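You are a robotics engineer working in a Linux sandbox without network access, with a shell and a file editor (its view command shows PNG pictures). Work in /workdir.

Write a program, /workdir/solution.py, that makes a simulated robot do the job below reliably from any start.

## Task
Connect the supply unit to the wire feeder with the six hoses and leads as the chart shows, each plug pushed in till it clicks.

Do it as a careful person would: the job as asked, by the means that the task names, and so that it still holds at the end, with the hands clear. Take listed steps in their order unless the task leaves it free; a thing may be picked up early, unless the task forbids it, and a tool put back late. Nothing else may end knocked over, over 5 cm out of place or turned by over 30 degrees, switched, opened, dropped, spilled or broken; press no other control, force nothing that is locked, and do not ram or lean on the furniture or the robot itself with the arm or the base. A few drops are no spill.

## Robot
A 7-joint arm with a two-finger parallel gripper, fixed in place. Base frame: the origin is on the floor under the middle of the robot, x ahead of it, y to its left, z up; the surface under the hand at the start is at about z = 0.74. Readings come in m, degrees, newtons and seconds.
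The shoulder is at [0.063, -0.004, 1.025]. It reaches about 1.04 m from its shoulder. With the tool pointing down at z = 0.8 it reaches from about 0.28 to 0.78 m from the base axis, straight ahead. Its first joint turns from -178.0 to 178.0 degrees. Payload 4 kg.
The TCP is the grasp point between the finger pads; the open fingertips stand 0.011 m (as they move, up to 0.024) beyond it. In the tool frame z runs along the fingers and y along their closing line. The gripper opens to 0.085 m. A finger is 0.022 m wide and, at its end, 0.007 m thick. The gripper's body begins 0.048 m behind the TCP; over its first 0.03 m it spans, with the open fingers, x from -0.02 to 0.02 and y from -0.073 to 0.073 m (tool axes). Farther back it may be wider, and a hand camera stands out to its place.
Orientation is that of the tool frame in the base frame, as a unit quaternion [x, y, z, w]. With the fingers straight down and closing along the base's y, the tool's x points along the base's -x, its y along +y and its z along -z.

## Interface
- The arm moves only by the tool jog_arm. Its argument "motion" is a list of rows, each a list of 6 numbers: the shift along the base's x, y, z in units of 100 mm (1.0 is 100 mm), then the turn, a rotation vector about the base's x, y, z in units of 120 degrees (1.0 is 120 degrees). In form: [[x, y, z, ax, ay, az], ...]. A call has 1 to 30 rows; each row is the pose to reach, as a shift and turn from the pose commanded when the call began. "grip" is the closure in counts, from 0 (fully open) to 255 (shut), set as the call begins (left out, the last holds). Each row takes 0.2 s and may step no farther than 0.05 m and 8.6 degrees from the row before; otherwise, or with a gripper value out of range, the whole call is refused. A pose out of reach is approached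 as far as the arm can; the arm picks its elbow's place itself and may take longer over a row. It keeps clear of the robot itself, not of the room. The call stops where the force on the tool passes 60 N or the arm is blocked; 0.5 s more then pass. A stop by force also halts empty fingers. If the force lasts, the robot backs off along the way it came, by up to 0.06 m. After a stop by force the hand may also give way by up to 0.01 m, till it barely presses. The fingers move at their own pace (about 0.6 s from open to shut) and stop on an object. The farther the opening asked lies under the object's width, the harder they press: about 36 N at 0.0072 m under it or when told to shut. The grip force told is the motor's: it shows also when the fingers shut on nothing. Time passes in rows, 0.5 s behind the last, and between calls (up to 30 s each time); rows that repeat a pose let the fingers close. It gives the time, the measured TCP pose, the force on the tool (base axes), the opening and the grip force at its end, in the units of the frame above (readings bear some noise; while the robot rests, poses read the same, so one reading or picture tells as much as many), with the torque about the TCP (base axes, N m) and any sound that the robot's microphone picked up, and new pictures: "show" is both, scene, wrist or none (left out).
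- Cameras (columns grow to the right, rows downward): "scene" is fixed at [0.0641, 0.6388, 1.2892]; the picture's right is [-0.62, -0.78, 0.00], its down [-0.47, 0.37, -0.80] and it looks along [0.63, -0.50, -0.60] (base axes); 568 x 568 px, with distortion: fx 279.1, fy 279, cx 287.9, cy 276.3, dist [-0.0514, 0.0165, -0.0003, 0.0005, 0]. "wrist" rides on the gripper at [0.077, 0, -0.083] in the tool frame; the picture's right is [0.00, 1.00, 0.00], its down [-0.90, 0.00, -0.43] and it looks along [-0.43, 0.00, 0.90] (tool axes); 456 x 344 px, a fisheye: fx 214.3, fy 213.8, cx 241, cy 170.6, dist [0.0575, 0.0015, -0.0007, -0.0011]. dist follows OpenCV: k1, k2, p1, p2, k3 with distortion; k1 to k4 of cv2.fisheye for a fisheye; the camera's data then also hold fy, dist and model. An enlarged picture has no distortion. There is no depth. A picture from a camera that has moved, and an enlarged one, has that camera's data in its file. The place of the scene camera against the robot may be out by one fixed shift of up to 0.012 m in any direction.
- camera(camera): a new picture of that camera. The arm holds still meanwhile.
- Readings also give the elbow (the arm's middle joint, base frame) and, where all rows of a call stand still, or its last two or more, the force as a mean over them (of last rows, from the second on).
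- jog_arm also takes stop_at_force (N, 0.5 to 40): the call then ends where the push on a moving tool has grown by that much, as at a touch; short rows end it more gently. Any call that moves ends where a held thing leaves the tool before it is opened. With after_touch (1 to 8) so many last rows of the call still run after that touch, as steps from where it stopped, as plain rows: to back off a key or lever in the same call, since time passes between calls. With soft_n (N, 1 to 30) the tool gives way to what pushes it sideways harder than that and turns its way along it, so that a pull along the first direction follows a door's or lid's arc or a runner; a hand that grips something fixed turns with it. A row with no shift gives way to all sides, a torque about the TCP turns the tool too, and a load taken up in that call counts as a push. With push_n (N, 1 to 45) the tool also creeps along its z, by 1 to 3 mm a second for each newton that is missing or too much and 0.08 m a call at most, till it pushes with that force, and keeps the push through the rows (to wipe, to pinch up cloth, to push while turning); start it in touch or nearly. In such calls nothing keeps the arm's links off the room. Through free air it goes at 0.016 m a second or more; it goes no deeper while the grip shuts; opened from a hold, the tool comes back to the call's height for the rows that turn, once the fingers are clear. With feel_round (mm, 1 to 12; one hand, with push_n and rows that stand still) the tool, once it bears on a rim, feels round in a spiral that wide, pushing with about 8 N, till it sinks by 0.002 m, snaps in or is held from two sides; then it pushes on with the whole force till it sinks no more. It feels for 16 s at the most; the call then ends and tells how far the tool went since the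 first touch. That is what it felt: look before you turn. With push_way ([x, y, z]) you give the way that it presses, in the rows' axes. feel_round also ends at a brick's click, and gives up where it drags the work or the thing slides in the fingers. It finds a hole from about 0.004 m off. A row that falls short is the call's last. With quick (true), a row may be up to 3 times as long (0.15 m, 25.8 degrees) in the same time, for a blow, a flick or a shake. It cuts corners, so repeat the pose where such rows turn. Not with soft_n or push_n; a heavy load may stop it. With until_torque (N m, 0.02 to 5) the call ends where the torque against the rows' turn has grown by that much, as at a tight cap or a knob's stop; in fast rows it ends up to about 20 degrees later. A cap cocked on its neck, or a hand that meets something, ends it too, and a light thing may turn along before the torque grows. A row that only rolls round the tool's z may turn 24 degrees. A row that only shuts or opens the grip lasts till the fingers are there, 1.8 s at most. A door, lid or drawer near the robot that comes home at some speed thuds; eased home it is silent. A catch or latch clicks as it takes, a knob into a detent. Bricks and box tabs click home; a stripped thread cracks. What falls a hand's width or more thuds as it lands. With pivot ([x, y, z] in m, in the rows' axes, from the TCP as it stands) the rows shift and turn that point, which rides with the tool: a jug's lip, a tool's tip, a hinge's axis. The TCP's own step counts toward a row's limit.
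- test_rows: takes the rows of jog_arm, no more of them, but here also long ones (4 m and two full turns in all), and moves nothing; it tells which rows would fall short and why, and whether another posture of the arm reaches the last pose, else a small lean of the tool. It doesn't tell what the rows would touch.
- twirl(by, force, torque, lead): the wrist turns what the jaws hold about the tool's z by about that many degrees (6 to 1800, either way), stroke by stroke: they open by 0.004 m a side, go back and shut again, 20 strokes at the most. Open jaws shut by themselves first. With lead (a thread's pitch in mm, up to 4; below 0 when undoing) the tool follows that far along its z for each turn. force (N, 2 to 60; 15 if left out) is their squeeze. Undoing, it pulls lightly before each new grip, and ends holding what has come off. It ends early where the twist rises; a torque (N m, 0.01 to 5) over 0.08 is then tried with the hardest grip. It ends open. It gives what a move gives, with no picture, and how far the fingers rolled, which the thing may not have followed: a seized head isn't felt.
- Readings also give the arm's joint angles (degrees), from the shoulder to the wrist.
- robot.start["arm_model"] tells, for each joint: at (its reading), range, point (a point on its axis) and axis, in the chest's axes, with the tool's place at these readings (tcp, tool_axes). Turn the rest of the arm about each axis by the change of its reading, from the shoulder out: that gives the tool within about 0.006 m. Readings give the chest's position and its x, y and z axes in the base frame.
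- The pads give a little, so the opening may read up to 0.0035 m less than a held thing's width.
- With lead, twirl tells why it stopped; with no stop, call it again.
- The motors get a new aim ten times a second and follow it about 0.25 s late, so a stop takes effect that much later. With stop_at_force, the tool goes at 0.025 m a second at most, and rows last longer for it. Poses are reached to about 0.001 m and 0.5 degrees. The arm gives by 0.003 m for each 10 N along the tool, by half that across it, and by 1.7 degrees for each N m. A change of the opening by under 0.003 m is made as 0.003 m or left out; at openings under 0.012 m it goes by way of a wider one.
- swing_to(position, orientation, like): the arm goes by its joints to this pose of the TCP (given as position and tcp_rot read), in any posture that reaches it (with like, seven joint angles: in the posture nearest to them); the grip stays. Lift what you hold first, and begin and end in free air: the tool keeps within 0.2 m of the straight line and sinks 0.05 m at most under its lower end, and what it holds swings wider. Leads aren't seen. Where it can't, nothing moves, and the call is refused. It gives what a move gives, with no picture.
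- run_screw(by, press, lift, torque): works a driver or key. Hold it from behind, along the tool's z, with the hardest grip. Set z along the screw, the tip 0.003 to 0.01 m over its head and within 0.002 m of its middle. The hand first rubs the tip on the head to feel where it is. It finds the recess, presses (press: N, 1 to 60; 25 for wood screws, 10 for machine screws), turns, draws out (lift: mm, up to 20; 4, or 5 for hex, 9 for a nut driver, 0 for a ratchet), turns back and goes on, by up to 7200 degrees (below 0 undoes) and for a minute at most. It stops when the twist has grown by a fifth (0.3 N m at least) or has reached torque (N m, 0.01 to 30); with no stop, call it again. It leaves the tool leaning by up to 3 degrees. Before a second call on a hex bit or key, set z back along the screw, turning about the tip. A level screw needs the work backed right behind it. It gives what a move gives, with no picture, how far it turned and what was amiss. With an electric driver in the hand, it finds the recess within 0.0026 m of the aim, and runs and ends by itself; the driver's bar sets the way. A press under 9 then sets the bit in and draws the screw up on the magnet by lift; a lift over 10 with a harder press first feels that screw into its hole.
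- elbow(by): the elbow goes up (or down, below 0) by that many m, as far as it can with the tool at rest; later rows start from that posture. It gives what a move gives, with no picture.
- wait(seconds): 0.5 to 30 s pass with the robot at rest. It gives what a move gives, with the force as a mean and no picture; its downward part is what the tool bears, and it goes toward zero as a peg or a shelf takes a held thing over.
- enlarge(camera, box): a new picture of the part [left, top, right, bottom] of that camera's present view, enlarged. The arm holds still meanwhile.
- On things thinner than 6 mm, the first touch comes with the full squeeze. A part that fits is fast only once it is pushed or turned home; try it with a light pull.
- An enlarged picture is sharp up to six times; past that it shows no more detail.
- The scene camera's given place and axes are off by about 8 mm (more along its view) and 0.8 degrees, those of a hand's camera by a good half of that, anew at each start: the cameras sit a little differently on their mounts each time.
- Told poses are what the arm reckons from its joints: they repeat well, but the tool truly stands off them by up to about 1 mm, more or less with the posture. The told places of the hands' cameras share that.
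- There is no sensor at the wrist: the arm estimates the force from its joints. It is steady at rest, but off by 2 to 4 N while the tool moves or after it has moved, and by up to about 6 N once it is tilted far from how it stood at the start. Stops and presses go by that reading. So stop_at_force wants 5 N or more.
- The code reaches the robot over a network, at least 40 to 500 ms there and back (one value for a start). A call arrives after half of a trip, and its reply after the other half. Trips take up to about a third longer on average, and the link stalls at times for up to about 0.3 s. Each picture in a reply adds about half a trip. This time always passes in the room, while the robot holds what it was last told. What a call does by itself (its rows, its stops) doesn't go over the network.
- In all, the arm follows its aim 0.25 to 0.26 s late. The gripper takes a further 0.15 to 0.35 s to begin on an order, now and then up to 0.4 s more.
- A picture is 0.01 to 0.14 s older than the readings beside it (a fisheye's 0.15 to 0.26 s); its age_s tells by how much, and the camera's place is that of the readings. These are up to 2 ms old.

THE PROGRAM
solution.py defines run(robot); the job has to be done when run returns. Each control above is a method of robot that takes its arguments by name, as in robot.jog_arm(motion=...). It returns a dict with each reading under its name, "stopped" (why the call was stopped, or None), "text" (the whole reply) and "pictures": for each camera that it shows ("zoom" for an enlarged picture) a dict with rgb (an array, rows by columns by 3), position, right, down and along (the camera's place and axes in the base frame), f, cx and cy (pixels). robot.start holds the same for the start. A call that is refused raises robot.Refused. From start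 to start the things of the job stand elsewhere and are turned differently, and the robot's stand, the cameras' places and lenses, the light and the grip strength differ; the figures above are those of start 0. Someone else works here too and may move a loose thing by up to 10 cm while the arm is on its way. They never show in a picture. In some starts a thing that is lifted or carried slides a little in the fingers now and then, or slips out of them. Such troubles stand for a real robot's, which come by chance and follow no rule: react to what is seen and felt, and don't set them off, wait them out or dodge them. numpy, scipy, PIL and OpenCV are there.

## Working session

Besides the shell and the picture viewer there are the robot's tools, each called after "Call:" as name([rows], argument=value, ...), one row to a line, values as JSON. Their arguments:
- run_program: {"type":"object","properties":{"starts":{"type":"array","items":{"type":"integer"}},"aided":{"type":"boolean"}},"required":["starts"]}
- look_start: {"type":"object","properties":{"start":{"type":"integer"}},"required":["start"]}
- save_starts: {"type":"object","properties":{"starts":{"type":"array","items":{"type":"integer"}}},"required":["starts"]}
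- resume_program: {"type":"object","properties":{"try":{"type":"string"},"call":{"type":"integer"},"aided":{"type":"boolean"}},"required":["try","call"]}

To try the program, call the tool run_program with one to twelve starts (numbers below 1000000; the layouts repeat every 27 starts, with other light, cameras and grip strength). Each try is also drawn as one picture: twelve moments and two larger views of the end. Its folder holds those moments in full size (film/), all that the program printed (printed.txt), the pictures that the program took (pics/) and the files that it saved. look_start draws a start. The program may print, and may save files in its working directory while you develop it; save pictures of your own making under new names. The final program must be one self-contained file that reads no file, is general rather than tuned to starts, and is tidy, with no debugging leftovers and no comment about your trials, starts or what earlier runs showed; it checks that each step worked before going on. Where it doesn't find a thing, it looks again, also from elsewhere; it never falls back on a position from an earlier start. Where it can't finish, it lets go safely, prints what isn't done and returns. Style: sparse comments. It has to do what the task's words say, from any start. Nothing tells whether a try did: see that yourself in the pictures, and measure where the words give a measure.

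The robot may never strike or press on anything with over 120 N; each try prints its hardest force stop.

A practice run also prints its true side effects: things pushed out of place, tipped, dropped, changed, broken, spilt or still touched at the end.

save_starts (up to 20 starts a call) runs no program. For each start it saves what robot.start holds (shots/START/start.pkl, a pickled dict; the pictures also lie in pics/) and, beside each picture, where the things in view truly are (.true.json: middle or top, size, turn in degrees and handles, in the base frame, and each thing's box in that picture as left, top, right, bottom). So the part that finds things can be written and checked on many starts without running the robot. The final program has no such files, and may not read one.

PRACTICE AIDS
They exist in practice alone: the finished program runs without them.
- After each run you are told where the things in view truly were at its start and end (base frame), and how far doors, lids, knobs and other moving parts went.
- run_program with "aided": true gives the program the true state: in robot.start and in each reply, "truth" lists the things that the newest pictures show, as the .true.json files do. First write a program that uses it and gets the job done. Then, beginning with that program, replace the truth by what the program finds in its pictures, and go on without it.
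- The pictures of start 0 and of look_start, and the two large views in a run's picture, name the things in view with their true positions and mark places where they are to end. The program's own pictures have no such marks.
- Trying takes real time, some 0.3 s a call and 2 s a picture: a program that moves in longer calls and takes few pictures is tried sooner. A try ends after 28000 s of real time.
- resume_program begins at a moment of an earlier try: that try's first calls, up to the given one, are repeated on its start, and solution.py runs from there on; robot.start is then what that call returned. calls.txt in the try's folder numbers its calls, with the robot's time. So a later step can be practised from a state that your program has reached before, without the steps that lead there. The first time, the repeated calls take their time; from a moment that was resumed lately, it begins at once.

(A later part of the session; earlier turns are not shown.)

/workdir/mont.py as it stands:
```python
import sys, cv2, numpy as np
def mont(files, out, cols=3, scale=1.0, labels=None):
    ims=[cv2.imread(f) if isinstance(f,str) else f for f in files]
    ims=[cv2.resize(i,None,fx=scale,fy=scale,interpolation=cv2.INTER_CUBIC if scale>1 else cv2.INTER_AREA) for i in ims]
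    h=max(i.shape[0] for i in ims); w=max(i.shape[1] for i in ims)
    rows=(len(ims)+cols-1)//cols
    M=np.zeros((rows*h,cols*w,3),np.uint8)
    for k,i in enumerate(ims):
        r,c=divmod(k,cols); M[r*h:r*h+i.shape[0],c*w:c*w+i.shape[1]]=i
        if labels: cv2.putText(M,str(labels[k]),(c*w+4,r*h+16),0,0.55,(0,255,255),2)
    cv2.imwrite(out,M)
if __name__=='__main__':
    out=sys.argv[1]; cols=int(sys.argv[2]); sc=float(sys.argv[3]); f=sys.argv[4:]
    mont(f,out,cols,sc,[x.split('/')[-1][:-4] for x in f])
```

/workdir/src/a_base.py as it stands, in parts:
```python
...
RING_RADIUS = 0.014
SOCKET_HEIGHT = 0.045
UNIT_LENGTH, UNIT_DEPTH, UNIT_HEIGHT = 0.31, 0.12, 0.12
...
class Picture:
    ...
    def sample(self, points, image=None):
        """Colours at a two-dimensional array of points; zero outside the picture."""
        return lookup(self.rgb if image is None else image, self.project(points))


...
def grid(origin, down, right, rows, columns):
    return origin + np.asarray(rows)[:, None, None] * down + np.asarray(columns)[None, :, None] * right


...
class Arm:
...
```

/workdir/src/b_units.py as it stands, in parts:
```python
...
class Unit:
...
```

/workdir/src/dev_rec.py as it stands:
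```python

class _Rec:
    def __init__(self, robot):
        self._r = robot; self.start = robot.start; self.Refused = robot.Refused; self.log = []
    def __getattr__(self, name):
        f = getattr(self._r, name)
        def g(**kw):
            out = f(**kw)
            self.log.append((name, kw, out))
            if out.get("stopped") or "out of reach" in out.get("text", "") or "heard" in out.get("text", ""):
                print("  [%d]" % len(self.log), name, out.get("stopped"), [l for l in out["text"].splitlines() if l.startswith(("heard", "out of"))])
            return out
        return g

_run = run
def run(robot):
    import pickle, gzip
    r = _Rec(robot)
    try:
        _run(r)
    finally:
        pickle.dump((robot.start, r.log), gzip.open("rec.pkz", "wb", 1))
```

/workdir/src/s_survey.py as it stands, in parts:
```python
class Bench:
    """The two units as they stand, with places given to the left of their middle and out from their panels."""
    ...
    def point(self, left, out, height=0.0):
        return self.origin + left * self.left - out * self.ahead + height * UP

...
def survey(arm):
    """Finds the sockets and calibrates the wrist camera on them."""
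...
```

Call:
run_program(starts=[1,2,21], aided=true)

```text
start 1: the program ran to its end; ended at 55 s after 27 calls; force stops 0; side effects: none; picture: runs/009_start1/film.png
truly, at the start (base frame, m): black current lead middle [0.506, 0.129, 0.745]; black plug middle [0.51, 0.428, 0.751], turned 3.0 degrees; black plug middle [0.502, -0.17, 0.751], turned 3.0 degrees; blue coolant hose middle [0.378, 0.042, 0.744]; blue plug middle [0.377, 0.34, 0.749], turned 2.0 degrees; blue plug middle [0.378, -0.256, 0.749], turned 2.0 degrees; red coolant hose middle [0.611, 0.171, 0.744]; red plug middle [0.604, 0.468, 0.749], turned 4.0 degrees; red plug middle [0.617, -0.127, 0.749], turned 3.0 degrees; green gas hose middle [0.452, 0.037, 0.744]; green plug middle [0.473, 0.334, 0.749], turned -2.0 degrees; green plug middle [0.431, -0.26, 0.749], turned -2.0 degrees; grey control lead middle [0.546, 0.205, 0.744]; grey plug middle [0.549, 0.501, 0.749], turned 1.0 degrees; grey plug middle [0.544, -0.092, 0.749], turned 1.0 degrees; yellow sensing lead middle [0.436, 0.21, 0.744]
truly, at the end (base frame, m): black current lead middle [0.506, 0.129, 0.745]; black plug middle [0.51, 0.428, 0.751], turned 3.0 degrees; black plug middle [0.502, -0.17, 0.751], turned 3.0 degrees; blue coolant hose middle [0.378, 0.042, 0.744]; blue plug middle [0.377, 0.34, 0.749], turned 2.0 degrees; blue plug middle [0.378, -0.256, 0.749], turned 2.0 degrees; red coolant hose middle [0.611, 0.171, 0.744]; red plug middle [0.604, 0.468, 0.749], turned 4.0 degrees; red plug middle [0.617, -0.127, 0.749], turned 3.0 degrees; green gas hose middle [0.452, 0.037, 0.744]; green plug middle [0.473, 0.334, 0.749], turned -2.0 degrees; green plug middle [0.431, -0.26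, 0.749], turned -2.0 degrees; grey control lead middle [0.546, 0.205, 0.744]; grey plug middle [0.549, 0.501, 0.749], turned 1.0 degrees; grey plug middle [0.544, -0.092, 0.749], turned 1.0 degrees; yellow sensing lead middle [0.436, 0.21, 0.744]
calibrated [-0.0001 -0.0078  0.0103  0.0036  0.0015  0.0026] 0.155 25 [Unit(middle=array([0.64404161, 0.31956638, 0.78328545]), heading=np.float64(-0.030430322991559212)), Unit(middle=array([ 0.64422166, -0.0204535 ,  0.78328545]), heading=np.float64(0.025905541368833728))]
[70.9, 16.1, 65.0, 86.3, 171.1, -45.2, -8.3]
[46.2, 40.1, 55.2, 77.7, 149.3, -88.7, 8.6]

start 2: the program ran to its end; ended at 46 s after 27 calls; force stops 0; side effects: none; picture: runs/009_start2/film.png
truly, at the start (base frame, m): black current lead middle [0.219, -0.4, 0.745]; black plug middle [0.518, -0.413, 0.751], turned -86.0 degrees; black plug middle [-0.079, -0.384, 0.751], turned -87.0 degrees; blue coolant hose middle [0.405, -0.292, 0.745]; blue plug middle [0.698, -0.343, 0.749], turned -98.0 degrees; blue plug middle [0.117, -0.219, 0.749], turned -107.0 degrees; red coolant hose middle [0.343, -0.504, 0.744]; red plug middle [0.641, -0.492, 0.749], turned -86.0 degrees; red plug middle [0.045, -0.515, 0.749], turned -86.0 degrees; green gas hose middle [0.31, -0.374, 0.744]; green plug middle [0.608, -0.373, 0.749], turned -86.0 degrees; green plug middle [0.012, -0.367, 0.749], turned -91.0 degrees; grey control lead middle [0.333, -0.463, 0.744]; grey plug middle [0.629, -0.457, 0.749], turned -88.0 degrees; grey plug middle [0.036, -0.469, 0.749], turned -87.0 degrees; yellow sensing lead middle [0.197, -0.287, 0.744]
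truly, at the end (base frame, m): black current lead middle [0.219, -0.4, 0.745]; black plug middle [0.518, -0.413, 0.751], turned -86.0 degrees; black plug middle [-0.079, -0.384, 0.751], turned -87.0 degrees; blue coolant hose middle [0.405, -0.292, 0.745]; blue plug middle [0.698, -0.343, 0.749], turned -98.0 degrees; blue plug middle [0.117, -0.219, 0.749], turned -107.0 degrees; red coolant hose middle [0.343, -0.504, 0.744]; red plug middle [0.641, -0.492, 0.749], turned -86.0 degrees; red plug middle [0.045, -0.515, 0.749], turned -86.0 degrees; green gas hose middle [0.31, -0.374, 0.744]; green plug middle [0.608, -0.373, 0.749], turned -86.0 degrees; green plug middle [0.012, -0.367, 0.749], turned -91.0 degrees; grey control lead middle [0.333, -0.463, 0.744]; grey plug middle [0.629, -0.457, 0.749], turned -88.0 degrees; grey plug middle [0.036, -0.469, 0.749], turned -87.0 degrees; yellow sensing lead middle [0.197, -0.287, 0.744]
calibrated [-0.0028 -0.0007 -0.0018 -0.009  -0.0039 -0.004 ] 0.273 28 [Unit(middle=array([ 0.46854122, -0.54603197,  0.78408847]), heading=np.float64(-90.10266262343201)), Unit(middle=array([ 0.1283589 , -0.54563586,  0.78408847]), heading=np.float64(-90.12270345673873))]
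[0.8, 29.1, 88.7, 84.5, 155.2, -52.3, -6.1]
[-30.0, 42.1, 62.5, 78.9, 143.3, -90.5, 1.6]

start 21: the program ran to its end; ended at 52 s after 29 calls; force stops 0; side effects: none; picture: runs/009_start21/film.png
truly, at the start (base frame, m): black current lead middle [0.368, 0.156, 0.747]; black plug middle [0.439, 0.442, 0.751], turned 158.0 degrees; black plug middle [0.367, -0.14, 0.751], turned 6.0 degrees; blue coolant hose middle [0.29, 0.162, 0.744]; blue plug middle [0.302, 0.46, 0.749], turned 0.0 degrees; blue plug middle [0.277, -0.135, 0.749], turned 0.0 degrees; red coolant hose middle [0.542, 0.211, 0.744]; red plug middle [0.54, 0.509, 0.749], turned 3.0 degrees; red plug middle [0.544, -0.087, 0.749], turned 3.0 degrees; green gas hose middle [0.412, 0.29, 0.745]; green plug middle [0.423, 0.587, 0.749], turned 0.0 degrees; green plug middle [0.404, -0.007, 0.749], turned -4.0 degrees; grey control lead middle [0.48, 0.251, 0.744]; grey plug middle [0.479, 0.548, 0.749], turned 1.0 degrees; grey plug middle [0.481, -0.045, 0.749], turned 2.0 degrees; yellow sensing lead middle [0.409, 0.144, 0.744]
truly, at the end (base frame, m): black current lead middle [0.368, 0.156, 0.747]; black plug middle [0.439, 0.442, 0.751], turned 158.0 degrees; black plug middle [0.367, -0.14, 0.751], turned 6.0 degrees; blue coolant hose middle [0.29, 0.162, 0.744]; blue plug middle [0.302, 0.46, 0.749], turned 0.0 degrees; blue plug middle [0.277, -0.135, 0.749], turned 0.0 degrees; red coolant hose middle [0.542, 0.211, 0.744]; red plug middle [0.54, 0.509, 0.749], turned 3.0 degrees; red plug middle [0.544, -0.087, 0.749], turned 3.0 degrees; green gas hose middle [0.412, 0.29, 0.745]; green plug middle [0.423, 0.587, 0.749], turned 0.0 degrees; green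 plug middle [0.404, -0.007, 0.749], turned -4.0 degrees; grey control lead middle [0.48, 0.251, 0.744]; grey plug middle [0.479, 0.548, 0.749], turned 1.0 degrees; grey plug middle [0.481, -0.045, 0.749], turned 2.0 degrees; yellow sensing lead middle [0.409, 0.144, 0.744]
calibrated [-0.0009  0.0072  0.0021 -0.0048  0.006  -0.0075] 0.297 27 [Unit(middle=array([0.59519335, 0.42012763, 0.78445219]), heading=np.float64(0.005678539220177457)), Unit(middle=array([0.59517443, 0.08034413, 0.78445219]), heading=np.float64(-0.06112822599510902))]
[93.3, 31.5, 92.6, 84.4, 152.2, -54.3, -5.2]
[63.0, 42.5, 64.7, 79.6, 142.3, -91.2, 1.3]
```

Call:
run_program(starts=[5,7,11,13,15,16,19,20,23,24,25,26], aided=true)

```text
start 5: the program ran to its end; ended at 48 s after 27 calls; force stops 0; side effects: none; picture: runs/010_start5/film.png
truly, at the start (base frame, m): black current lead middle [0.453, 0.12, 0.745]; black plug middle [0.458, 0.418, 0.751], turned 2.0 degrees; black plug middle [0.447, -0.179, 0.751], turned 2.0 degrees; blue coolant hose middle [0.314, 0.088, 0.744]; blue plug middle [0.296, 0.385, 0.749], turned 6.0 degrees; blue plug middle [0.331, -0.21, 0.749], turned 6.0 degrees; red coolant hose middle [0.551, 0.235, 0.744]; red plug middle [0.567, 0.532, 0.749], turned -3.0 degrees; red plug middle [0.536, -0.063, 0.749], turned 0.0 degrees; green gas hose middle [0.428, 0.199, 0.744]; green plug middle [0.43, 0.497, 0.749], turned 2.0 degrees; green plug middle [0.425, -0.099, 0.749], turned 2.0 degrees; grey control lead middle [0.568, 0.13, 0.744]; grey plug middle [0.584, 0.426, 0.749], turned -3.0 degrees; grey plug middle [0.565, -0.167, 0.749], turned 2.0 degrees; yellow sensing lead middle [0.355, 0.265, 0.744]
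truly, at the end (base frame, m): black current lead middle [0.453, 0.12, 0.745]; black plug middle [0.458, 0.418, 0.751], turned 2.0 degrees; black plug middle [0.447, -0.179, 0.751], turned 2.0 degrees; blue coolant hose middle [0.314, 0.088, 0.744]; blue plug middle [0.296, 0.385, 0.749], turned 6.0 degrees; blue plug middle [0.331, -0.21, 0.749], turned 6.0 degrees; red coolant hose middle [0.551, 0.235, 0.744]; red plug middle [0.567, 0.532, 0.749], turned -3.0 degrees; red plug middle [0.536, -0.063, 0.749], turned 0.0 degrees; green gas hose middle [0.428, 0.199, 0.744]; green plug middle [0.43, 0.497, 0.749], turned 2.0 degrees; green plug middle [0.425, -0.099, 0.749], turned 2.0 degrees; grey control lead middle [0.568, 0.13, 0.744]; grey plug middle [0.584, 0.426, 0.749], turned -3.0 degrees; grey plug middle [0.565, -0.167, 0.749], turned 2.0 degrees; yellow sensing lead middle [0.355, 0.265, 0.744]
calibrated [ 0.      0.0011  0.0087  0.0036 -0.0029 -0.003 ] 0.336 27 [Unit(middle=array([0.59464569, 0.36997311, 0.78387948]), heading=np.float64(-0.0693603188494013)), Unit(middle=array([0.59463371, 0.03021686, 0.78387948]), heading=np.float64(0.008652548785387409))]
[94.7, 20.4, 86.3, 89.9, 167.8, -47.3, -11.6]
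[59.8, 39.5, 64.0, 84.6, 145.8, -88.2, 5.9]

start 7: the program ran to its end; ended at 54 s after 27 calls; force stops 0; side effects: none; picture: runs/010_start7/film.png
truly, at the start (base frame, m): black current lead middle [0.51, 0.202, 0.745]; black plug middle [0.513, 0.5, 0.751], turned 4.0 degrees; black plug middle [0.506, -0.097, 0.751], turned 3.0 degrees; blue coolant hose middle [0.451, 0.313, 0.746]; blue plug middle [0.424, 0.597, 0.749], turned 172.0 degrees; blue plug middle [0.599, 0.067, 0.749], turned 43.0 degrees; red coolant hose middle [0.546, 0.112, 0.744]; red plug middle [0.578, 0.408, 0.749], turned -4.0 degrees; red plug middle [0.513, -0.184, 0.749], turned -4.0 degrees; green gas hose middle [0.461, 0.2, 0.744]; green plug middle [0.46, 0.498, 0.749], turned 4.0 degrees; green plug middle [0.46, -0.098, 0.749], turned 4.0 degrees; grey control lead middle [0.585, 0.217, 0.744]; grey plug middle [0.621, 0.511, 0.749], turned -5.0 degrees; grey plug middle [0.55, -0.078, 0.749], turned -5.0 degrees; yellow sensing lead middle [0.36, 0.124, 0.744]
truly, at the end (base frame, m): black current lead middle [0.51, 0.202, 0.745]; black plug middle [0.513, 0.5, 0.751], turned 4.0 degrees; black plug middle [0.506, -0.097, 0.751], turned 3.0 degrees; blue coolant hose middle [0.451, 0.313, 0.746]; blue plug middle [0.424, 0.597, 0.749], turned 172.0 degrees; blue plug middle [0.599, 0.067, 0.749], turned 43.0 degrees; red coolant hose middle [0.546, 0.112, 0.744]; red plug middle [0.578, 0.408, 0.749], turned -4.0 degrees; red plug middle [0.513, -0.184, 0.749], turned -4.0 degrees; green gas hose middle [0.461, 0.2, 0.744]; green plug middle [0.46, 0.498, 0.749], turned 4.0 degrees; green plug middle [0.46, -0.098, 0.749], turned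 4.0 degrees; grey control lead middle [0.585, 0.217, 0.744]; grey plug middle [0.621, 0.511, 0.749], turned -5.0 degrees; grey plug middle [0.55, -0.078, 0.749], turned -5.0 degrees; yellow sensing lead middle [0.36, 0.124, 0.744]
calibrated [ 0.0007 -0.0023 -0.0108  0.0005  0.0019  0.0031] 0.175 27 [Unit(middle=array([0.6441053 , 0.36947394, 0.78329806]), heading=np.float64(-0.00873878363715284)), Unit(middle=array([0.64428845, 0.02962914, 0.78329806]), heading=np.float64(0.06499996477070247))]
[76.6, 23.4, 73.1, 82.2, 162.1, -49.2, -6.8]
[49.7, 42.1, 55.1, 74.1, 146.7, -90.5, 3.3]

start 11: the program crashed; ended at 51 s after 23 calls; force stops 0; side effects: none; picture: runs/010_start11/film.png
truly, at the start (base frame, m): black current lead middle [0.555, 0.161, 0.745]; black plug middle [0.552, 0.46, 0.751], turned 4.0 degrees; black plug middle [0.558, -0.138, 0.751], turned 4.0 degrees; blue coolant hose middle [0.399, -0.015, 0.744]; blue plug middle [0.365, 0.281, 0.749], turned 9.0 degrees; blue plug middle [0.431, -0.312, 0.749], turned 9.0 degrees; red coolant hose middle [0.615, 0.001, 0.744]; red plug middle [0.661, 0.296, 0.749], turned -3.0 degrees; red plug middle [0.591, -0.293, 0.749], turned 6.0 degrees; green gas hose middle [0.523, 0.034, 0.744]; green plug middle [0.521, 0.332, 0.749], turned 3.0 degrees; green plug middle [0.525, -0.264, 0.749], turned 3.0 degrees; grey control lead middle [0.639, 0.169, 0.745]; grey plug middle [0.619, 0.464, 0.749], turned 6.0 degrees; grey plug middle [0.668, -0.127, 0.749], turned 10.0 degrees; yellow sensing lead middle [0.455, 0.138, 0.744]
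truly, at the end (base frame, m): black current lead middle [0.555, 0.161, 0.745]; black plug middle [0.552, 0.46, 0.751], turned 4.0 degrees; black plug middle [0.558, -0.138, 0.751], turned 4.0 degrees; blue coolant hose middle [0.399, -0.015, 0.744]; blue plug middle [0.365, 0.281, 0.749], turned 9.0 degrees; blue plug middle [0.431, -0.312, 0.749], turned 9.0 degrees; red coolant hose middle [0.615, 0.001, 0.744]; red plug middle [0.661, 0.296, 0.749], turned -3.0 degrees; red plug middle [0.591, -0.293, 0.749], turned 6.0 degrees; green gas hose middle [0.523, 0.034, 0.744]; green plug middle [0.521, 0.332, 0.749], turned 3.0 degrees; green plug middle [0.525, -0.264, 0.749], turned 3.0 degrees; grey control lead middle [0.639, 0.169, 0.745]; grey plug middle [0.619, 0.464, 0.749], turned 6.0 degrees; grey plug middle [0.668, -0.127, 0.749], turned 10.0 degrees; yellow sensing lead middle [0.455, 0.138, 0.744]
Traceback (most recent call last):
  File "solution.py", line 479, in run
    _run(r)
    ~~~~^^^
  File "solution.py", line 447, in run
    bench, pictures = survey(arm)
                      ~~~~~~^^^^^
  File "solution.py", line 437, in survey
    raise Trouble("the wrist camera could not be calibrated on the sockets")
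<run_path>.Trouble: the wrist camera could not be calibrated on the sockets

start 13: the program ran to its end; ended at 53 s after 27 calls; force stops 0; side effects: none; picture: runs/010_start13/film.png
truly, at the start (base frame, m): black current lead middle [0.603, 0.034, 0.745]; black plug middle [0.564, 0.331, 0.751], turned 11.0 degrees; black plug middle [0.642, -0.262, 0.751], turned 11.0 degrees; blue coolant hose middle [0.389, 0.146, 0.744]; blue plug middle [0.414, 0.442, 0.749], turned -3.0 degrees; blue plug middle [0.362, -0.151, 0.749], turned -3.0 degrees; red coolant hose middle [0.662, 0.143, 0.744]; red plug middle [0.664, 0.441, 0.749], turned 2.0 degrees; red plug middle [0.66, -0.155, 0.749], turned 2.0 degrees; green gas hose middle [0.46, 0.217, 0.748]; green plug middle [0.541, 0.488, 0.749], turned 1.0 degrees; green plug middle [0.272, 0.007, 0.716], turned 175.0 degrees; grey control lead middle [0.511, 0.085, 0.744]; grey plug middle [0.481, 0.38, 0.749], turned 7.0 degrees; grey plug middle [0.541, -0.21, 0.749], turned 5.0 degrees; yellow sensing lead middle [0.479, 0.202, 0.744]
truly, at the end (base frame, m): black current lead middle [0.603, 0.034, 0.745]; black plug middle [0.564, 0.331, 0.751], turned 11.0 degrees; black plug middle [0.642, -0.262, 0.751], turned 11.0 degrees; blue coolant hose middle [0.389, 0.146, 0.744]; blue plug middle [0.414, 0.442, 0.749], turned -3.0 degrees; blue plug middle [0.362, -0.151, 0.749], turned -3.0 degrees; red coolant hose middle [0.662, 0.143, 0.744]; red plug middle [0.664, 0.441, 0.749], turned 2.0 degrees; red plug middle [0.66, -0.155, 0.749], turned 2.0 degrees; green gas hose middle [0.46, 0.217, 0.748]; green plug middle [0.541, 0.488, 0.749], turned 1.0 degrees; green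 plug middle [0.272, 0.007, 0.716], turned 175.0 degrees; grey control lead middle [0.511, 0.085, 0.744]; grey plug middle [0.481, 0.38, 0.749], turned 7.0 degrees; grey plug middle [0.541, -0.21, 0.749], turned 5.0 degrees; yellow sensing lead middle [0.479, 0.202, 0.744]
calibrated [ 0.0008  0.0053  0.008  -0.0126 -0.0037  0.0003] 0.17 27 [Unit(middle=array([0.69411933, 0.32062732, 0.78343466]), heading=np.float64(-0.005039412877298229)), Unit(middle=array([ 0.69409703, -0.01949989,  0.78343466]), heading=np.float64(-0.023286202943558792))]
[61.5, 25.0, 66.0, 78.0, 156.0, -49.1, 2.5]
[38.7, 44.7, 50.4, 66.2, 148.1, -92.7, 6.5]

start 15: the program ran to its end; ended at 46 s after 27 calls; force stops 0; side effects: none; picture: runs/010_start15/film.png
truly, at the start (base frame, m): black current lead middle [0.452, -0.292, 0.745]; black plug middle [0.66, -0.078, 0.751], turned -41.0 degrees; black plug middle [0.243, -0.507, 0.751], turned -40.0 degrees; blue coolant hose middle [0.382, -0.096, 0.744]; blue plug middle [0.59, 0.118, 0.749], turned -42.0 degrees; blue plug middle [0.173, -0.308, 0.749], turned -42.0 degrees; red coolant hose middle [0.544, -0.313, 0.744]; red plug middle [0.752, -0.099, 0.749], turned -42.0 degrees; red plug middle [0.336, -0.526, 0.749], turned -42.0 degrees; green gas hose middle [0.517, -0.155, 0.745]; green plug middle [0.722, 0.062, 0.749], turned -46.0 degrees; green plug middle [0.309, -0.368, 0.749], turned -42.0 degrees; grey control lead middle [0.54, -0.24, 0.744]; grey plug middle [0.739, -0.021, 0.749], turned -41.0 degrees; grey plug middle [0.34, -0.46, 0.749], turned -41.0 degrees; yellow sensing lead middle [0.533, -0.11, 0.744]
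truly, at the end (base frame, m): black current lead middle [0.452, -0.292, 0.745]; black plug middle [0.66, -0.078, 0.751], turned -41.0 degrees; black plug middle [0.243, -0.507, 0.751], turned -40.0 degrees; blue coolant hose middle [0.382, -0.096, 0.744]; blue plug middle [0.59, 0.118, 0.749], turned -42.0 degrees; blue plug middle [0.173, -0.308, 0.749], turned -42.0 degrees; red coolant hose middle [0.544, -0.313, 0.744]; red plug middle [0.752, -0.099, 0.749], turned -42.0 degrees; red plug middle [0.336, -0.526, 0.749], turned -42.0 degrees; green gas hose middle [0.517, -0.155, 0.745]; green plug middle [0.722, 0.062, 0.749], turned -46.0 degrees; green plug middle [0.309, -0.368, 0.749], turned -42.0 degrees; grey control lead middle [0.54, -0.24, 0.744]; grey plug middle [0.739, -0.021, 0.749], turned -41.0 degrees; grey plug middle [0.34, -0.46, 0.749], turned -41.0 degrees; yellow sensing lead middle [0.533, -0.11, 0.744]
calibrated [-0.0018 -0.0014 -0.002   0.0012  0.0062  0.0023] 0.267 28 [Unit(middle=array([ 0.71835911, -0.19435363,  0.78345218]), heading=np.float64(-45.179231145912254)), Unit(middle=array([ 0.47774146, -0.43471413,  0.78345218]), heading=np.float64(-45.02161092542757))]
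[25.5, 22.0, 71.1, 83.0, 160.2, -47.5, -0.9]
[-0.3, 42.5, 55.0, 73.2, 147.6, -90.8, 8.0]

start 16: the program ran to its end; ended at 55 s after 28 calls; force stops 0; side effects: none; picture: runs/010_start16/film.png
truly, at the start (base frame, m): black current lead middle [0.505, 0.175, 0.746]; black plug middle [0.514, 0.473, 0.751], turned -6.0 degrees; black plug middle [0.501, -0.123, 0.751], turned -2.0 degrees; blue coolant hose middle [0.389, 0.279, 0.746]; blue plug middle [0.451, 0.567, 0.749], turned -8.0 degrees; blue plug middle [0.25, 0.023, 0.749], turned 142.0 degrees; red coolant hose middle [0.603, 0.157, 0.744]; red plug middle [0.61, 0.455, 0.749], turned 2.0 degrees; red plug middle [0.594, -0.141, 0.749], turned 4.0 degrees; green gas hose middle [0.49, 0.174, 0.747]; green plug middle [0.477, 0.461, 0.749], turned 170.0 degrees; green plug middle [0.623, -0.079, 0.749], turned 38.0 degrees; grey control lead middle [0.494, 0.071, 0.745]; grey plug middle [0.546, 0.363, 0.749], turned 174.0 degrees; grey plug middle [0.47, -0.223, 0.749], turned 1.0 degrees; yellow sensing lead middle [0.387, 0.062, 0.744]
truly, at the end (base frame, m): black current lead middle [0.505, 0.175, 0.746]; black plug middle [0.514, 0.473, 0.751], turned -6.0 degrees; black plug middle [0.501, -0.123, 0.751], turned -2.0 degrees; blue coolant hose middle [0.389, 0.279, 0.746]; blue plug middle [0.451, 0.567, 0.749], turned -8.0 degrees; blue plug middle [0.25, 0.023, 0.749], turned 142.0 degrees; red coolant hose middle [0.603, 0.157, 0.744]; red plug middle [0.61, 0.455, 0.749], turned 2.0 degrees; red plug middle [0.594, -0.141, 0.749], turned 4.0 degrees; green gas hose middle [0.49, 0.174, 0.747]; green plug middle [0.477, 0.461, 0.749], turned 170.0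 degrees; green plug middle [0.623, -0.079, 0.749], turned 38.0 degrees; grey control lead middle [0.494, 0.071, 0.745]; grey plug middle [0.546, 0.363, 0.749], turned 174.0 degrees; grey plug middle [0.47, -0.223, 0.749], turned 1.0 degrees; yellow sensing lead middle [0.387, 0.062, 0.744]
calibrated [-0.0081 -0.0012  0.0007 -0.0004  0.005  -0.0028] 0.112 26 [Unit(middle=array([0.64499159, 0.31972064, 0.78426517]), heading=np.float64(-0.01496348147479158)), Unit(middle=array([ 0.64505502, -0.02034636,  0.78426517]), heading=np.float64(0.013083788112558474))]
[-15.4, 16.4, -51.1, 83.7, -138.5, -53.0, -46.1]
[-9.7, 41.0, -50.2, 75.8, -155.3, -84.5, -39.1]

start 19: the program ran to its end; ended at 54 s after 28 calls; force stops 0; side effects: none; picture: runs/010_start19/film.png
truly, at the start (base frame, m): black current lead middle [0.466, 0.105, 0.748]; black plug middle [0.574, 0.375, 0.758], turned 145.0 degrees; black plug middle [0.45, -0.189, 0.751], turned 4.0 degrees; blue coolant hose middle [0.301, 0.101, 0.744]; blue plug middle [0.317, 0.398, 0.749], turned -1.0 degrees; blue plug middle [0.284, -0.197, 0.749], turned -1.0 degrees; red coolant hose middle [0.546, 0.249, 0.744]; red plug middle [0.557, 0.546, 0.749], turned 2.0 degrees; red plug middle [0.535, -0.049, 0.749], turned 2.0 degrees; green gas hose middle [0.408, 0.219, 0.744]; green plug middle [0.406, 0.517, 0.749], turned -1.0 degrees; green plug middle [0.413, -0.079, 0.749], turned 2.0 degrees; grey control lead middle [0.562, 0.127, 0.743]; grey plug middle [0.58, 0.422, 0.751], turned 149.0 degrees; grey plug middle [0.565, -0.17, 0.749], turned 0.0 degrees; yellow sensing lead middle [0.473, 0.283, 0.744]
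truly, at the end (base frame, m): black current lead middle [0.466, 0.105, 0.748]; black plug middle [0.574, 0.375, 0.758], turned 145.0 degrees; black plug middle [0.45, -0.189, 0.751], turned 4.0 degrees; blue coolant hose middle [0.301, 0.101, 0.744]; blue plug middle [0.317, 0.398, 0.749], turned -1.0 degrees; blue plug middle [0.284, -0.197, 0.749], turned -1.0 degrees; red coolant hose middle [0.546, 0.249, 0.744]; red plug middle [0.557, 0.546, 0.749], turned 2.0 degrees; red plug middle [0.535, -0.049, 0.749], turned 2.0 degrees; green gas hose middle [0.408, 0.219, 0.744]; green plug middle [0.406, 0.517, 0.749], turned -1.0 degrees; green plug middle [0.413, -0.079, 0.749], turned 2.0 degrees; grey control lead middle [0.562, 0.127, 0.743]; grey plug middle [0.58, 0.422, 0.751], turned 149.0 degrees; grey plug middle [0.565, -0.17, 0.749], turned 0.0 degrees; yellow sensing lead middle [0.473, 0.283, 0.744]
calibrated [ 0.0014  0.0004  0.0004  0.0001 -0.0057  0.0038] 0.14 25 [Unit(middle=array([0.59634123, 0.37017011, 0.78427832]), heading=np.float64(-0.20871704750324482)), Unit(middle=array([0.59540861, 0.03019564, 0.78427832]), heading=np.float64(-0.14434501807852462))]
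[-10.9, 14.7, -56.7, 86.6, -133.2, -58.7, -57.4]
[-7.1, 40.6, -57.5, 81.4, -153.5, -83.2, -50.8]

start 20: the program ran to its end; ended at 50 s after 27 calls; force stops 0; side effects: none; picture: runs/010_start20/film.png
truly, at the start (base frame, m): black current lead middle [0.537, 0.243, 0.745]; black plug middle [0.563, 0.541, 0.751], turned 0.0 degrees; black plug middle [0.51, -0.055, 0.751], turned 2.0 degrees; blue coolant hose middle [0.391, 0.239, 0.745]; blue plug middle [0.448, 0.531, 0.749], turned -11.0 degrees; blue plug middle [0.32, -0.049, 0.749], turned -23.0 degrees; red coolant hose middle [0.604, 0.166, 0.744]; red plug middle [0.614, 0.464, 0.749], turned 158.0 degrees; red plug middle [0.595, -0.132, 0.749], turned 2.0 degrees; green gas hose middle [0.439, 0.037, 0.744]; green plug middle [0.456, 0.334, 0.749], turned -1.0 degrees; green plug middle [0.423, -0.261, 0.749], turned -1.0 degrees; grey control lead middle [0.556, 0.14, 0.744]; grey plug middle [0.592, 0.434, 0.749], turned -15.0 degrees; grey plug middle [0.545, -0.156, 0.749], turned 0.0 degrees; yellow sensing lead middle [0.358, 0.14, 0.744]
truly, at the end (base frame, m): black current lead middle [0.537, 0.243, 0.745]; black plug middle [0.563, 0.541, 0.751], turned 0.0 degrees; black plug middle [0.51, -0.055, 0.751], turned 2.0 degrees; blue coolant hose middle [0.391, 0.239, 0.745]; blue plug middle [0.448, 0.531, 0.749], turned -11.0 degrees; blue plug middle [0.32, -0.049, 0.749], turned -23.0 degrees; red coolant hose middle [0.604, 0.166, 0.744]; red plug middle [0.614, 0.464, 0.749], turned 158.0 degrees; red plug middle [0.595, -0.132, 0.749], turned 2.0 degrees; green gas hose middle [0.439, 0.037, 0.744]; green plug middle [0.456, 0.334, 0.749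], turned -1.0 degrees; green plug middle [0.423, -0.261, 0.749], turned -1.0 degrees; grey control lead middle [0.556, 0.14, 0.744]; grey plug middle [0.592, 0.434, 0.749], turned -15.0 degrees; grey plug middle [0.545, -0.156, 0.749], turned 0.0 degrees; yellow sensing lead middle [0.358, 0.14, 0.744]
calibrated [ 0.0029  0.003   0.0095  0.0071 -0.0076  0.0026] 0.135 25 [Unit(middle=array([0.64589986, 0.3205212 , 0.78403176]), heading=np.float64(-0.0009537438771623082)), Unit(middle=array([ 0.64595958, -0.01954413,  0.78403176]), heading=np.float64(-0.010357116366194557))]
[70.9, 16.9, 66.1, 85.5, 169.2, -46.3, -6.8]
[45.2, 39.8, 53.6, 77.3, 149.6, -88.7, 8.2]

start 23: the program ran to its end; ended at 52 s after 27 calls; force stops 0; side effects: none; picture: runs/010_start23/film.png
truly, at the start (base frame, m): black current lead middle [0.457, 0.243, 0.745]; black plug middle [0.456, 0.542, 0.751], turned 10.0 degrees; black plug middle [0.459, -0.056, 0.751], turned 9.0 degrees; blue coolant hose middle [0.301, 0.287, 0.744]; blue plug middle [0.277, 0.584, 0.749], turned 7.0 degrees; blue plug middle [0.325, -0.01, 0.749], turned 7.0 degrees; red coolant hose middle [0.474, 0.15, 0.744]; red plug middle [0.473, 0.448, 0.749], turned 2.0 degrees; red plug middle [0.474, -0.148, 0.749], turned 2.0 degrees; green gas hose middle [0.409, 0.231, 0.744]; green plug middle [0.431, 0.528, 0.749], turned -6.0 degrees; green plug middle [0.41, -0.067, 0.749], turned 4.0 degrees; grey control lead middle [0.526, 0.281, 0.744]; grey plug middle [0.533, 0.577, 0.749], turned 0.0 degrees; grey plug middle [0.519, -0.015, 0.749], turned 0.0 degrees; yellow sensing lead middle [0.386, 0.326, 0.744]
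truly, at the end (base frame, m): black current lead middle [0.457, 0.243, 0.745]; black plug middle [0.456, 0.542, 0.751], turned 10.0 degrees; black plug middle [0.459, -0.056, 0.751], turned 9.0 degrees; blue coolant hose middle [0.301, 0.287, 0.744]; blue plug middle [0.277, 0.584, 0.749], turned 7.0 degrees; blue plug middle [0.325, -0.01, 0.749], turned 7.0 degrees; red coolant hose middle [0.474, 0.15, 0.744]; red plug middle [0.473, 0.448, 0.749], turned 2.0 degrees; red plug middle [0.474, -0.148, 0.749], turned 2.0 degrees; green gas hose middle [0.409, 0.231, 0.744]; green plug middle [0.431, 0.528, 0.749], turned -6.0 degrees; green plug middle [0.41, -0.067, 0.749], turned 4.0 degrees; grey control lead middle [0.526, 0.281, 0.744]; grey plug middle [0.533, 0.577, 0.749], turned 0.0 degrees; grey plug middle [0.519, -0.015, 0.749], turned 0.0 degrees; yellow sensing lead middle [0.386, 0.326, 0.744]
calibrated [ 0.0035 -0.0027  0.0022 -0.0056 -0.0015  0.0043] 0.226 27 [Unit(middle=array([0.59499937, 0.4194773 , 0.78377592]), heading=np.float64(-0.049294065151303294)), Unit(middle=array([0.59462597, 0.07950088, 0.78377592]), heading=np.float64(-0.14877893532399356))]
[93.2, 30.8, 91.4, 84.4, 153.7, -54.0, -6.6]
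[62.4, 42.2, 63.6, 79.5, 142.9, -91.0, 0.6]

start 24: the program ran to its end; ended at 53 s after 28 calls; force stops 0; side effects: none; picture: runs/010_start24/film.png
truly, at the start (base frame, m): black current lead middle [0.55, 0.293, 0.746]; black plug middle [0.602, 0.588, 0.751], turned 5.0 degrees; black plug middle [0.495, -0.001, 0.751], turned -83.0 degrees; blue coolant hose middle [0.399, 0.288, 0.748]; blue plug middle [0.397, 0.575, 0.749], turned 168.0 degrees; blue plug middle [0.528, 0.034, 0.758], turned 41.0 degrees; red coolant hose middle [0.548, 0.088, 0.745]; red plug middle [0.599, 0.381, 0.749], turned -6.0 degrees; red plug middle [0.479, -0.201, 0.749], turned -3.0 degrees; green gas hose middle [0.465, 0.173, 0.744]; green plug middle [0.474, 0.471, 0.749], turned 0.0 degrees; green plug middle [0.455, -0.125, 0.749], turned 0.0 degrees; grey control lead middle [0.523, 0.197, 0.744]; grey plug middle [0.528, 0.491, 0.749], turned -3.0 degrees; grey plug middle [0.534, -0.094, 0.749], turned -9.0 degrees; yellow sensing lead middle [0.371, 0.112, 0.744]
truly, at the end (base frame, m): black current lead middle [0.55, 0.293, 0.746]; black plug middle [0.602, 0.588, 0.751], turned 5.0 degrees; black plug middle [0.495, -0.001, 0.751], turned -83.0 degrees; blue coolant hose middle [0.399, 0.288, 0.748]; blue plug middle [0.397, 0.575, 0.749], turned 168.0 degrees; blue plug middle [0.528, 0.034, 0.758], turned 41.0 degrees; red coolant hose middle [0.548, 0.088, 0.745]; red plug middle [0.599, 0.381, 0.749], turned -6.0 degrees; red plug middle [0.479, -0.201, 0.749], turned -3.0 degrees; green gas hose middle [0.465, 0.173, 0.744]; green plug middle [0.474, 0.471, 0.749], turned 0.0 degrees; green plug middle [0.455, -0.125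, 0.749], turned 0.0 degrees; grey control lead middle [0.523, 0.197, 0.744]; grey plug middle [0.528, 0.491, 0.749], turned -3.0 degrees; grey plug middle [0.534, -0.094, 0.749], turned -9.0 degrees; yellow sensing lead middle [0.371, 0.112, 0.744]
calibrated [ 0.0039 -0.0023  0.012   0.0054  0.0071  0.0043] 0.145 26 [Unit(middle=array([0.64445051, 0.37018067, 0.78378995]), heading=np.float64(-0.0720836635045225)), Unit(middle=array([0.64409958, 0.0301423 , 0.78378995]), heading=np.float64(-0.051027191059888496))]
[-5.7, 20.1, -50.8, 79.6, -131.8, -59.1, -53.9]
[-3.9, 44.4, -53.1, 71.5, -152.7, -87.1, -45.5]

start 25: the program ran to its end; ended at 58 s after 27 calls; force stops 0; side effects: none; picture: runs/010_start25/film.png
truly, at the start (base frame, m): black current lead middle [0.49, 0.152, 0.745]; black plug middle [0.466, 0.451, 0.751], turned 8.0 degrees; black plug middle [0.513, -0.146, 0.751], turned 8.0 degrees; blue coolant hose middle [0.351, 0.136, 0.746]; blue plug middle [0.295, 0.428, 0.749], turned 5.0 degrees; blue plug middle [0.403, -0.156, 0.749], turned -177.0 degrees; red coolant hose middle [0.558, 0.251, 0.744]; red plug middle [0.552, 0.549, 0.749], turned 3.0 degrees; red plug middle [0.563, -0.047, 0.749], turned 3.0 degrees; green gas hose middle [0.36, 0.163, 0.745]; green plug middle [0.382, 0.459, 0.749], turned 0.0 degrees; green plug middle [0.349, -0.134, 0.749], turned 7.0 degrees; grey control lead middle [0.573, 0.145, 0.744]; grey plug middle [0.564, 0.441, 0.749], turned 5.0 degrees; grey plug middle [0.583, -0.151, 0.749], turned 4.0 degrees; yellow sensing lead middle [0.371, 0.28, 0.744]
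truly, at the end (base frame, m): black current lead middle [0.49, 0.152, 0.745]; black plug middle [0.466, 0.451, 0.751], turned 8.0 degrees; black plug middle [0.513, -0.146, 0.751], turned 8.0 degrees; blue coolant hose middle [0.351, 0.136, 0.746]; blue plug middle [0.295, 0.428, 0.749], turned 5.0 degrees; blue plug middle [0.403, -0.156, 0.749], turned -177.0 degrees; red coolant hose middle [0.558, 0.251, 0.744]; red plug middle [0.552, 0.549, 0.749], turned 3.0 degrees; red plug middle [0.563, -0.047, 0.749], turned 3.0 degrees; green gas hose middle [0.36, 0.163, 0.745]; green plug middle [0.382, 0.459, 0.749], turned 0.0 degrees; green plug middle [0.349, -0.134, 0.749], turned 7.0 degrees; grey control lead middle [0.573, 0.145, 0.744]; grey plug middle [0.564, 0.441, 0.749], turned 5.0 degrees; grey plug middle [0.583, -0.151, 0.749], turned 4.0 degrees; yellow sensing lead middle [0.371, 0.28, 0.744]
calibrated [ 0.0066 -0.0003 -0.0033  0.0034 -0.0006  0.0011] 0.125 27 [Unit(middle=array([0.59435054, 0.41993371, 0.78437595]), heading=np.float64(0.10821890963978323)), Unit(middle=array([0.59474833, 0.07994953, 0.78437595]), heading=np.float64(0.05564049516559562))]
[93.9, 28.3, 88.6, 85.4, 158.0, -51.6, -9.3]
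[62.7, 41.8, 63.2, 79.9, 143.3, -90.3, 0.6]

start 26: the program ran to its end; ended at 58 s after 28 calls; force stops 0; side effects: none; picture: runs/010_start26/film.png
truly, at the start (base frame, m): black current lead middle [0.484, 0.043, 0.746]; black plug middle [0.455, 0.339, 0.751], turned -165.0 degrees; black plug middle [0.47, -0.255, 0.751], turned -7.0 degrees; blue coolant hose middle [0.325, 0.033, 0.744]; blue plug middle [0.322, 0.331, 0.749], turned 2.0 degrees; blue plug middle [0.326, -0.265, 0.749], turned 3.0 degrees; red coolant hose middle [0.56, 0.122, 0.744]; red plug middle [0.56, 0.42, 0.749], turned 2.0 degrees; red plug middle [0.559, -0.176, 0.749], turned 2.0 degrees; green gas hose middle [0.388, 0.125, 0.746]; green plug middle [0.381, 0.422, 0.749], turned -177.0 degrees; green plug middle [0.416, -0.172, 0.749], turned 1.0 degrees; grey control lead middle [0.432, 0.112, 0.744]; grey plug middle [0.479, 0.404, 0.749], turned -2.0 degrees; grey plug middle [0.368, -0.175, 0.749], turned -20.0 degrees; yellow sensing lead middle [0.358, 0.256, 0.746]
truly, at the end (base frame, m): black current lead middle [0.484, 0.043, 0.746]; black plug middle [0.455, 0.339, 0.751], turned -165.0 degrees; black plug middle [0.47, -0.255, 0.751], turned -7.0 degrees; blue coolant hose middle [0.325, 0.033, 0.744]; blue plug middle [0.322, 0.331, 0.749], turned 2.0 degrees; blue plug middle [0.326, -0.265, 0.749], turned 3.0 degrees; red coolant hose middle [0.56, 0.122, 0.744]; red plug middle [0.56, 0.42, 0.749], turned 2.0 degrees; red plug middle [0.559, -0.176, 0.749], turned 2.0 degrees; green gas hose middle [0.388, 0.125, 0.746]; green plug middle [0.381, 0.422, 0.749], turned -177.0 degrees; green plug middle [0.416, -0.172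, 0.749], turned 1.0 degrees; grey control lead middle [0.432, 0.112, 0.744]; grey plug middle [0.479, 0.404, 0.749], turned -2.0 degrees; grey plug middle [0.368, -0.175, 0.749], turned -20.0 degrees; yellow sensing lead middle [0.358, 0.256, 0.746]
calibrated [-0.001   0.0018  0.01   -0.0035  0.0027  0.0019] 0.174 27 [Unit(middle=array([0.59563832, 0.31952972, 0.78472658]), heading=np.float64(-0.18358003728919223)), Unit(middle=array([ 0.59478384, -0.02036816,  0.78472658]), heading=np.float64(-0.19581594879900574))]
[-22.0, 9.9, -56.9, 90.2, -141.8, -52.4, -47.2]
[-13.8, 37.1, -55.6, 85.4, -156.0, -81.3, -43.6]
```

```bash
cd /workdir
sed -i 's/^SOCKET_HEIGHT = 0.045/SOCKET_HEIGHT = 0.044/' src/a_base.py
cat > dev.py <<'E'
import pickle, gzip, glob, sys, importlib, numpy as np, cv2, json
from mont import mont
np.set_printoptions(precision=4,suppress=True,linewidth=170)
def load(*parts):
    ns={}
    src=''.join(open(f'/workdir/src/{p}.py').read() for p in parts)
    open('/workdir/_mod.py','w').write(src)
    sys.modules.pop('_mod',None); import _mod; return _mod
def rec(d): return pickle.load(gzip.open(f'/workdir/runs/{d}/rec.pkz'))
class Replay:
    class Refused(Exception): pass
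    def __init__(s,d): s.start,s.log=rec(d); s.i=0
    def __getattr__(s,name):
        def g(**kw):
            n,k,o=s.log[s.i]
            if name=='swing_to' and n!=name: raise s.Refused()
            assert n==name,(s.i,n,name); s.i+=1; return o
        return g
def bgr(a): return np.clip(a,0,255).astype(np.uint8)[...,::-1].copy()
DATA=sorted(glob.glob('/workdir/runs/*/data.pkl'))
def data(M,f):
    d=pickle.load(open(f,'rb')); d['bench']=M.Bench([M.Unit(*u) for u in d['units']]); d['n']=int(f.split('start')[1].split('/')[0]); return d
def truth(n):
    return [t for t in json.load(open(f'/workdir/shots/{n%27}/pics/000_scene.true.json'))['things']]
E
python3 - <<'E'
from dev import *
M=load('a_base','b_units','s_survey')
r=Replay('010_start11'); old=M.calibrate
def cal(*a):
    o=old(*a); print(o); return o
M.calibrate=cal
try: M.survey(M.Arm(r))
except Exception as e: print(e)
ims=[bgr(o['pictures']['wrist']['rgb']) for n,k,o in r.log if n=='camera']
mont(ims[:4],'v/a.png',4,1)
ims=[];lab=[]
for f in DATA:
    d=data(M,f); b=d['bench']
    o=[]
    for k,u in (('Lz',0.47),('Rz',-0.07)):
        P=M.Picture(d[k],d['mount'])
        o.append(P.sample(M.grid(b.point(u+0.04,-0.02,0.009),-b.ahead,-b.left,np.arange(230)*0.002,np.arange(250)*0.002)))
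    ims.append(bgr(np.hstack(o))); lab.append(d['n'])
mont(ims,'v/b.png',2,1,lab)
E
```

```text
([Unit(middle=array([0.7024, 0.2661, 0.7834]), heading=np.float64(-0.11446268973341626)), Unit(middle=array([ 0.7296, -0.0749,  0.7834]), heading=np.float64(0.8489826313254127))], array([ 0.    ,  0.0071, -0.0042, -0.0025, -0.    ,  0.0033]), np.float64(0.07319045591645229), 0)
([Unit(middle=array([0.7024, 0.2661, 0.7834]), heading=np.float64(-0.11187378053130115)), Unit(middle=array([ 0.7296, -0.0749,  0.7834]), heading=np.float64(0.8489826313254127))], array([ 0.    ,  0.0071, -0.0042, -0.0025,  0.0001,  0.0032]), np.float64(0.07312842169671224), 0)
([Unit(middle=array([0.7024, 0.2661, 0.7834]), heading=np.float64(-0.11188583747916221)), Unit(middle=array([ 0.7296, -0.0749,  0.7834]), heading=np.float64(0.8489826313254127))], array([ 0.    ,  0.0071, -0.0042, -0.0025,  0.0001,  0.0032]), np.float64(0.073096973233001), 0)
([Unit(middle=array([0.6957, 0.268 , 0.7833]), heading=np.float64(-0.11035844793531575)), Unit(middle=array([ 0.7296, -0.0749,  0.7833]), heading=np.float64(0.8489826313254127))], array([ 0.0018,  0.0039, -0.0098, -0.0012,  0.0001,  0.0032]), np.float64(0.07602718445476747), 0)
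([Unit(middle=array([0.6957, 0.2688, 0.7825]), heading=np.float64(-0.12755209934027126)), Unit(middle=array([ 0.7296, -0.0749,  0.7825]), heading=np.float64(0.8489826313254127))], array([ 0.0025,  0.0027, -0.0094, -0.0029,  0.0004,  0.0033]), np.float64(0.07538950412336276), 0)
([Unit(middle=array([0.6955, 0.2688, 0.7829]), heading=np.float64(-0.08866636020904316)), Unit(middle=array([ 0.7296, -0.0749,  0.7829]), heading=np.float64(0.8489826313254127))], array([ 0.0027,  0.0028, -0.0098, -0.0033,  0.    ,  0.0029]), np.float64(0.08600153384430693), 0)
([Unit(middle=array([0.6952, 0.2688, 0.7831]), heading=np.float64(-0.0977770237042854)), Unit(middle=array([ 0.7296, -0.0749,  0.7831]), heading=np.float64(0.8489826313254127))], array([ 0.0027,  0.0025, -0.0098, -0.0039,  0.0005,  0.0026]), np.float64(0.11196346257243216), 0)
([Unit(middle=array([0.6952, 0.2688, 0.7833]), heading=np.float64(-0.09786945815682814)), Unit(middle=array([ 0.7296, -0.0749,  0.7833]), heading=np.float64(0.8489826313254127))], array([ 0.0027,  0.0025, -0.0099, -0.0043,  0.0006,  0.0026]), np.float64(0.11504495491051145), 0)
([Unit(middle=array([0.6952, 0.2689, 0.7834]), heading=np.float64(-0.05951741070663852)), Unit(middle=array([ 0.7296, -0.0749,  0.7834]), heading=np.float64(0.8489826313254127))], array([ 0.0028,  0.0025, -0.0101, -0.0046,  0.0005,  0.002 ]), np.float64(0.12834339838757688), 0)
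([Unit(middle=array([0.6951, 0.2689, 0.7837]), heading=np.float64(-0.060892951727744615)), Unit(middle=array([ 0.7296, -0.0749,  0.7837]), heading=np.float64(0.8489826313254127))], array([ 0.0028,  0.0025, -0.0103, -0.0052,  0.0003,  0.0023]), np.float64(0.1332510223874799), 0)
the wrist camera could not be calibrated on the sockets
```

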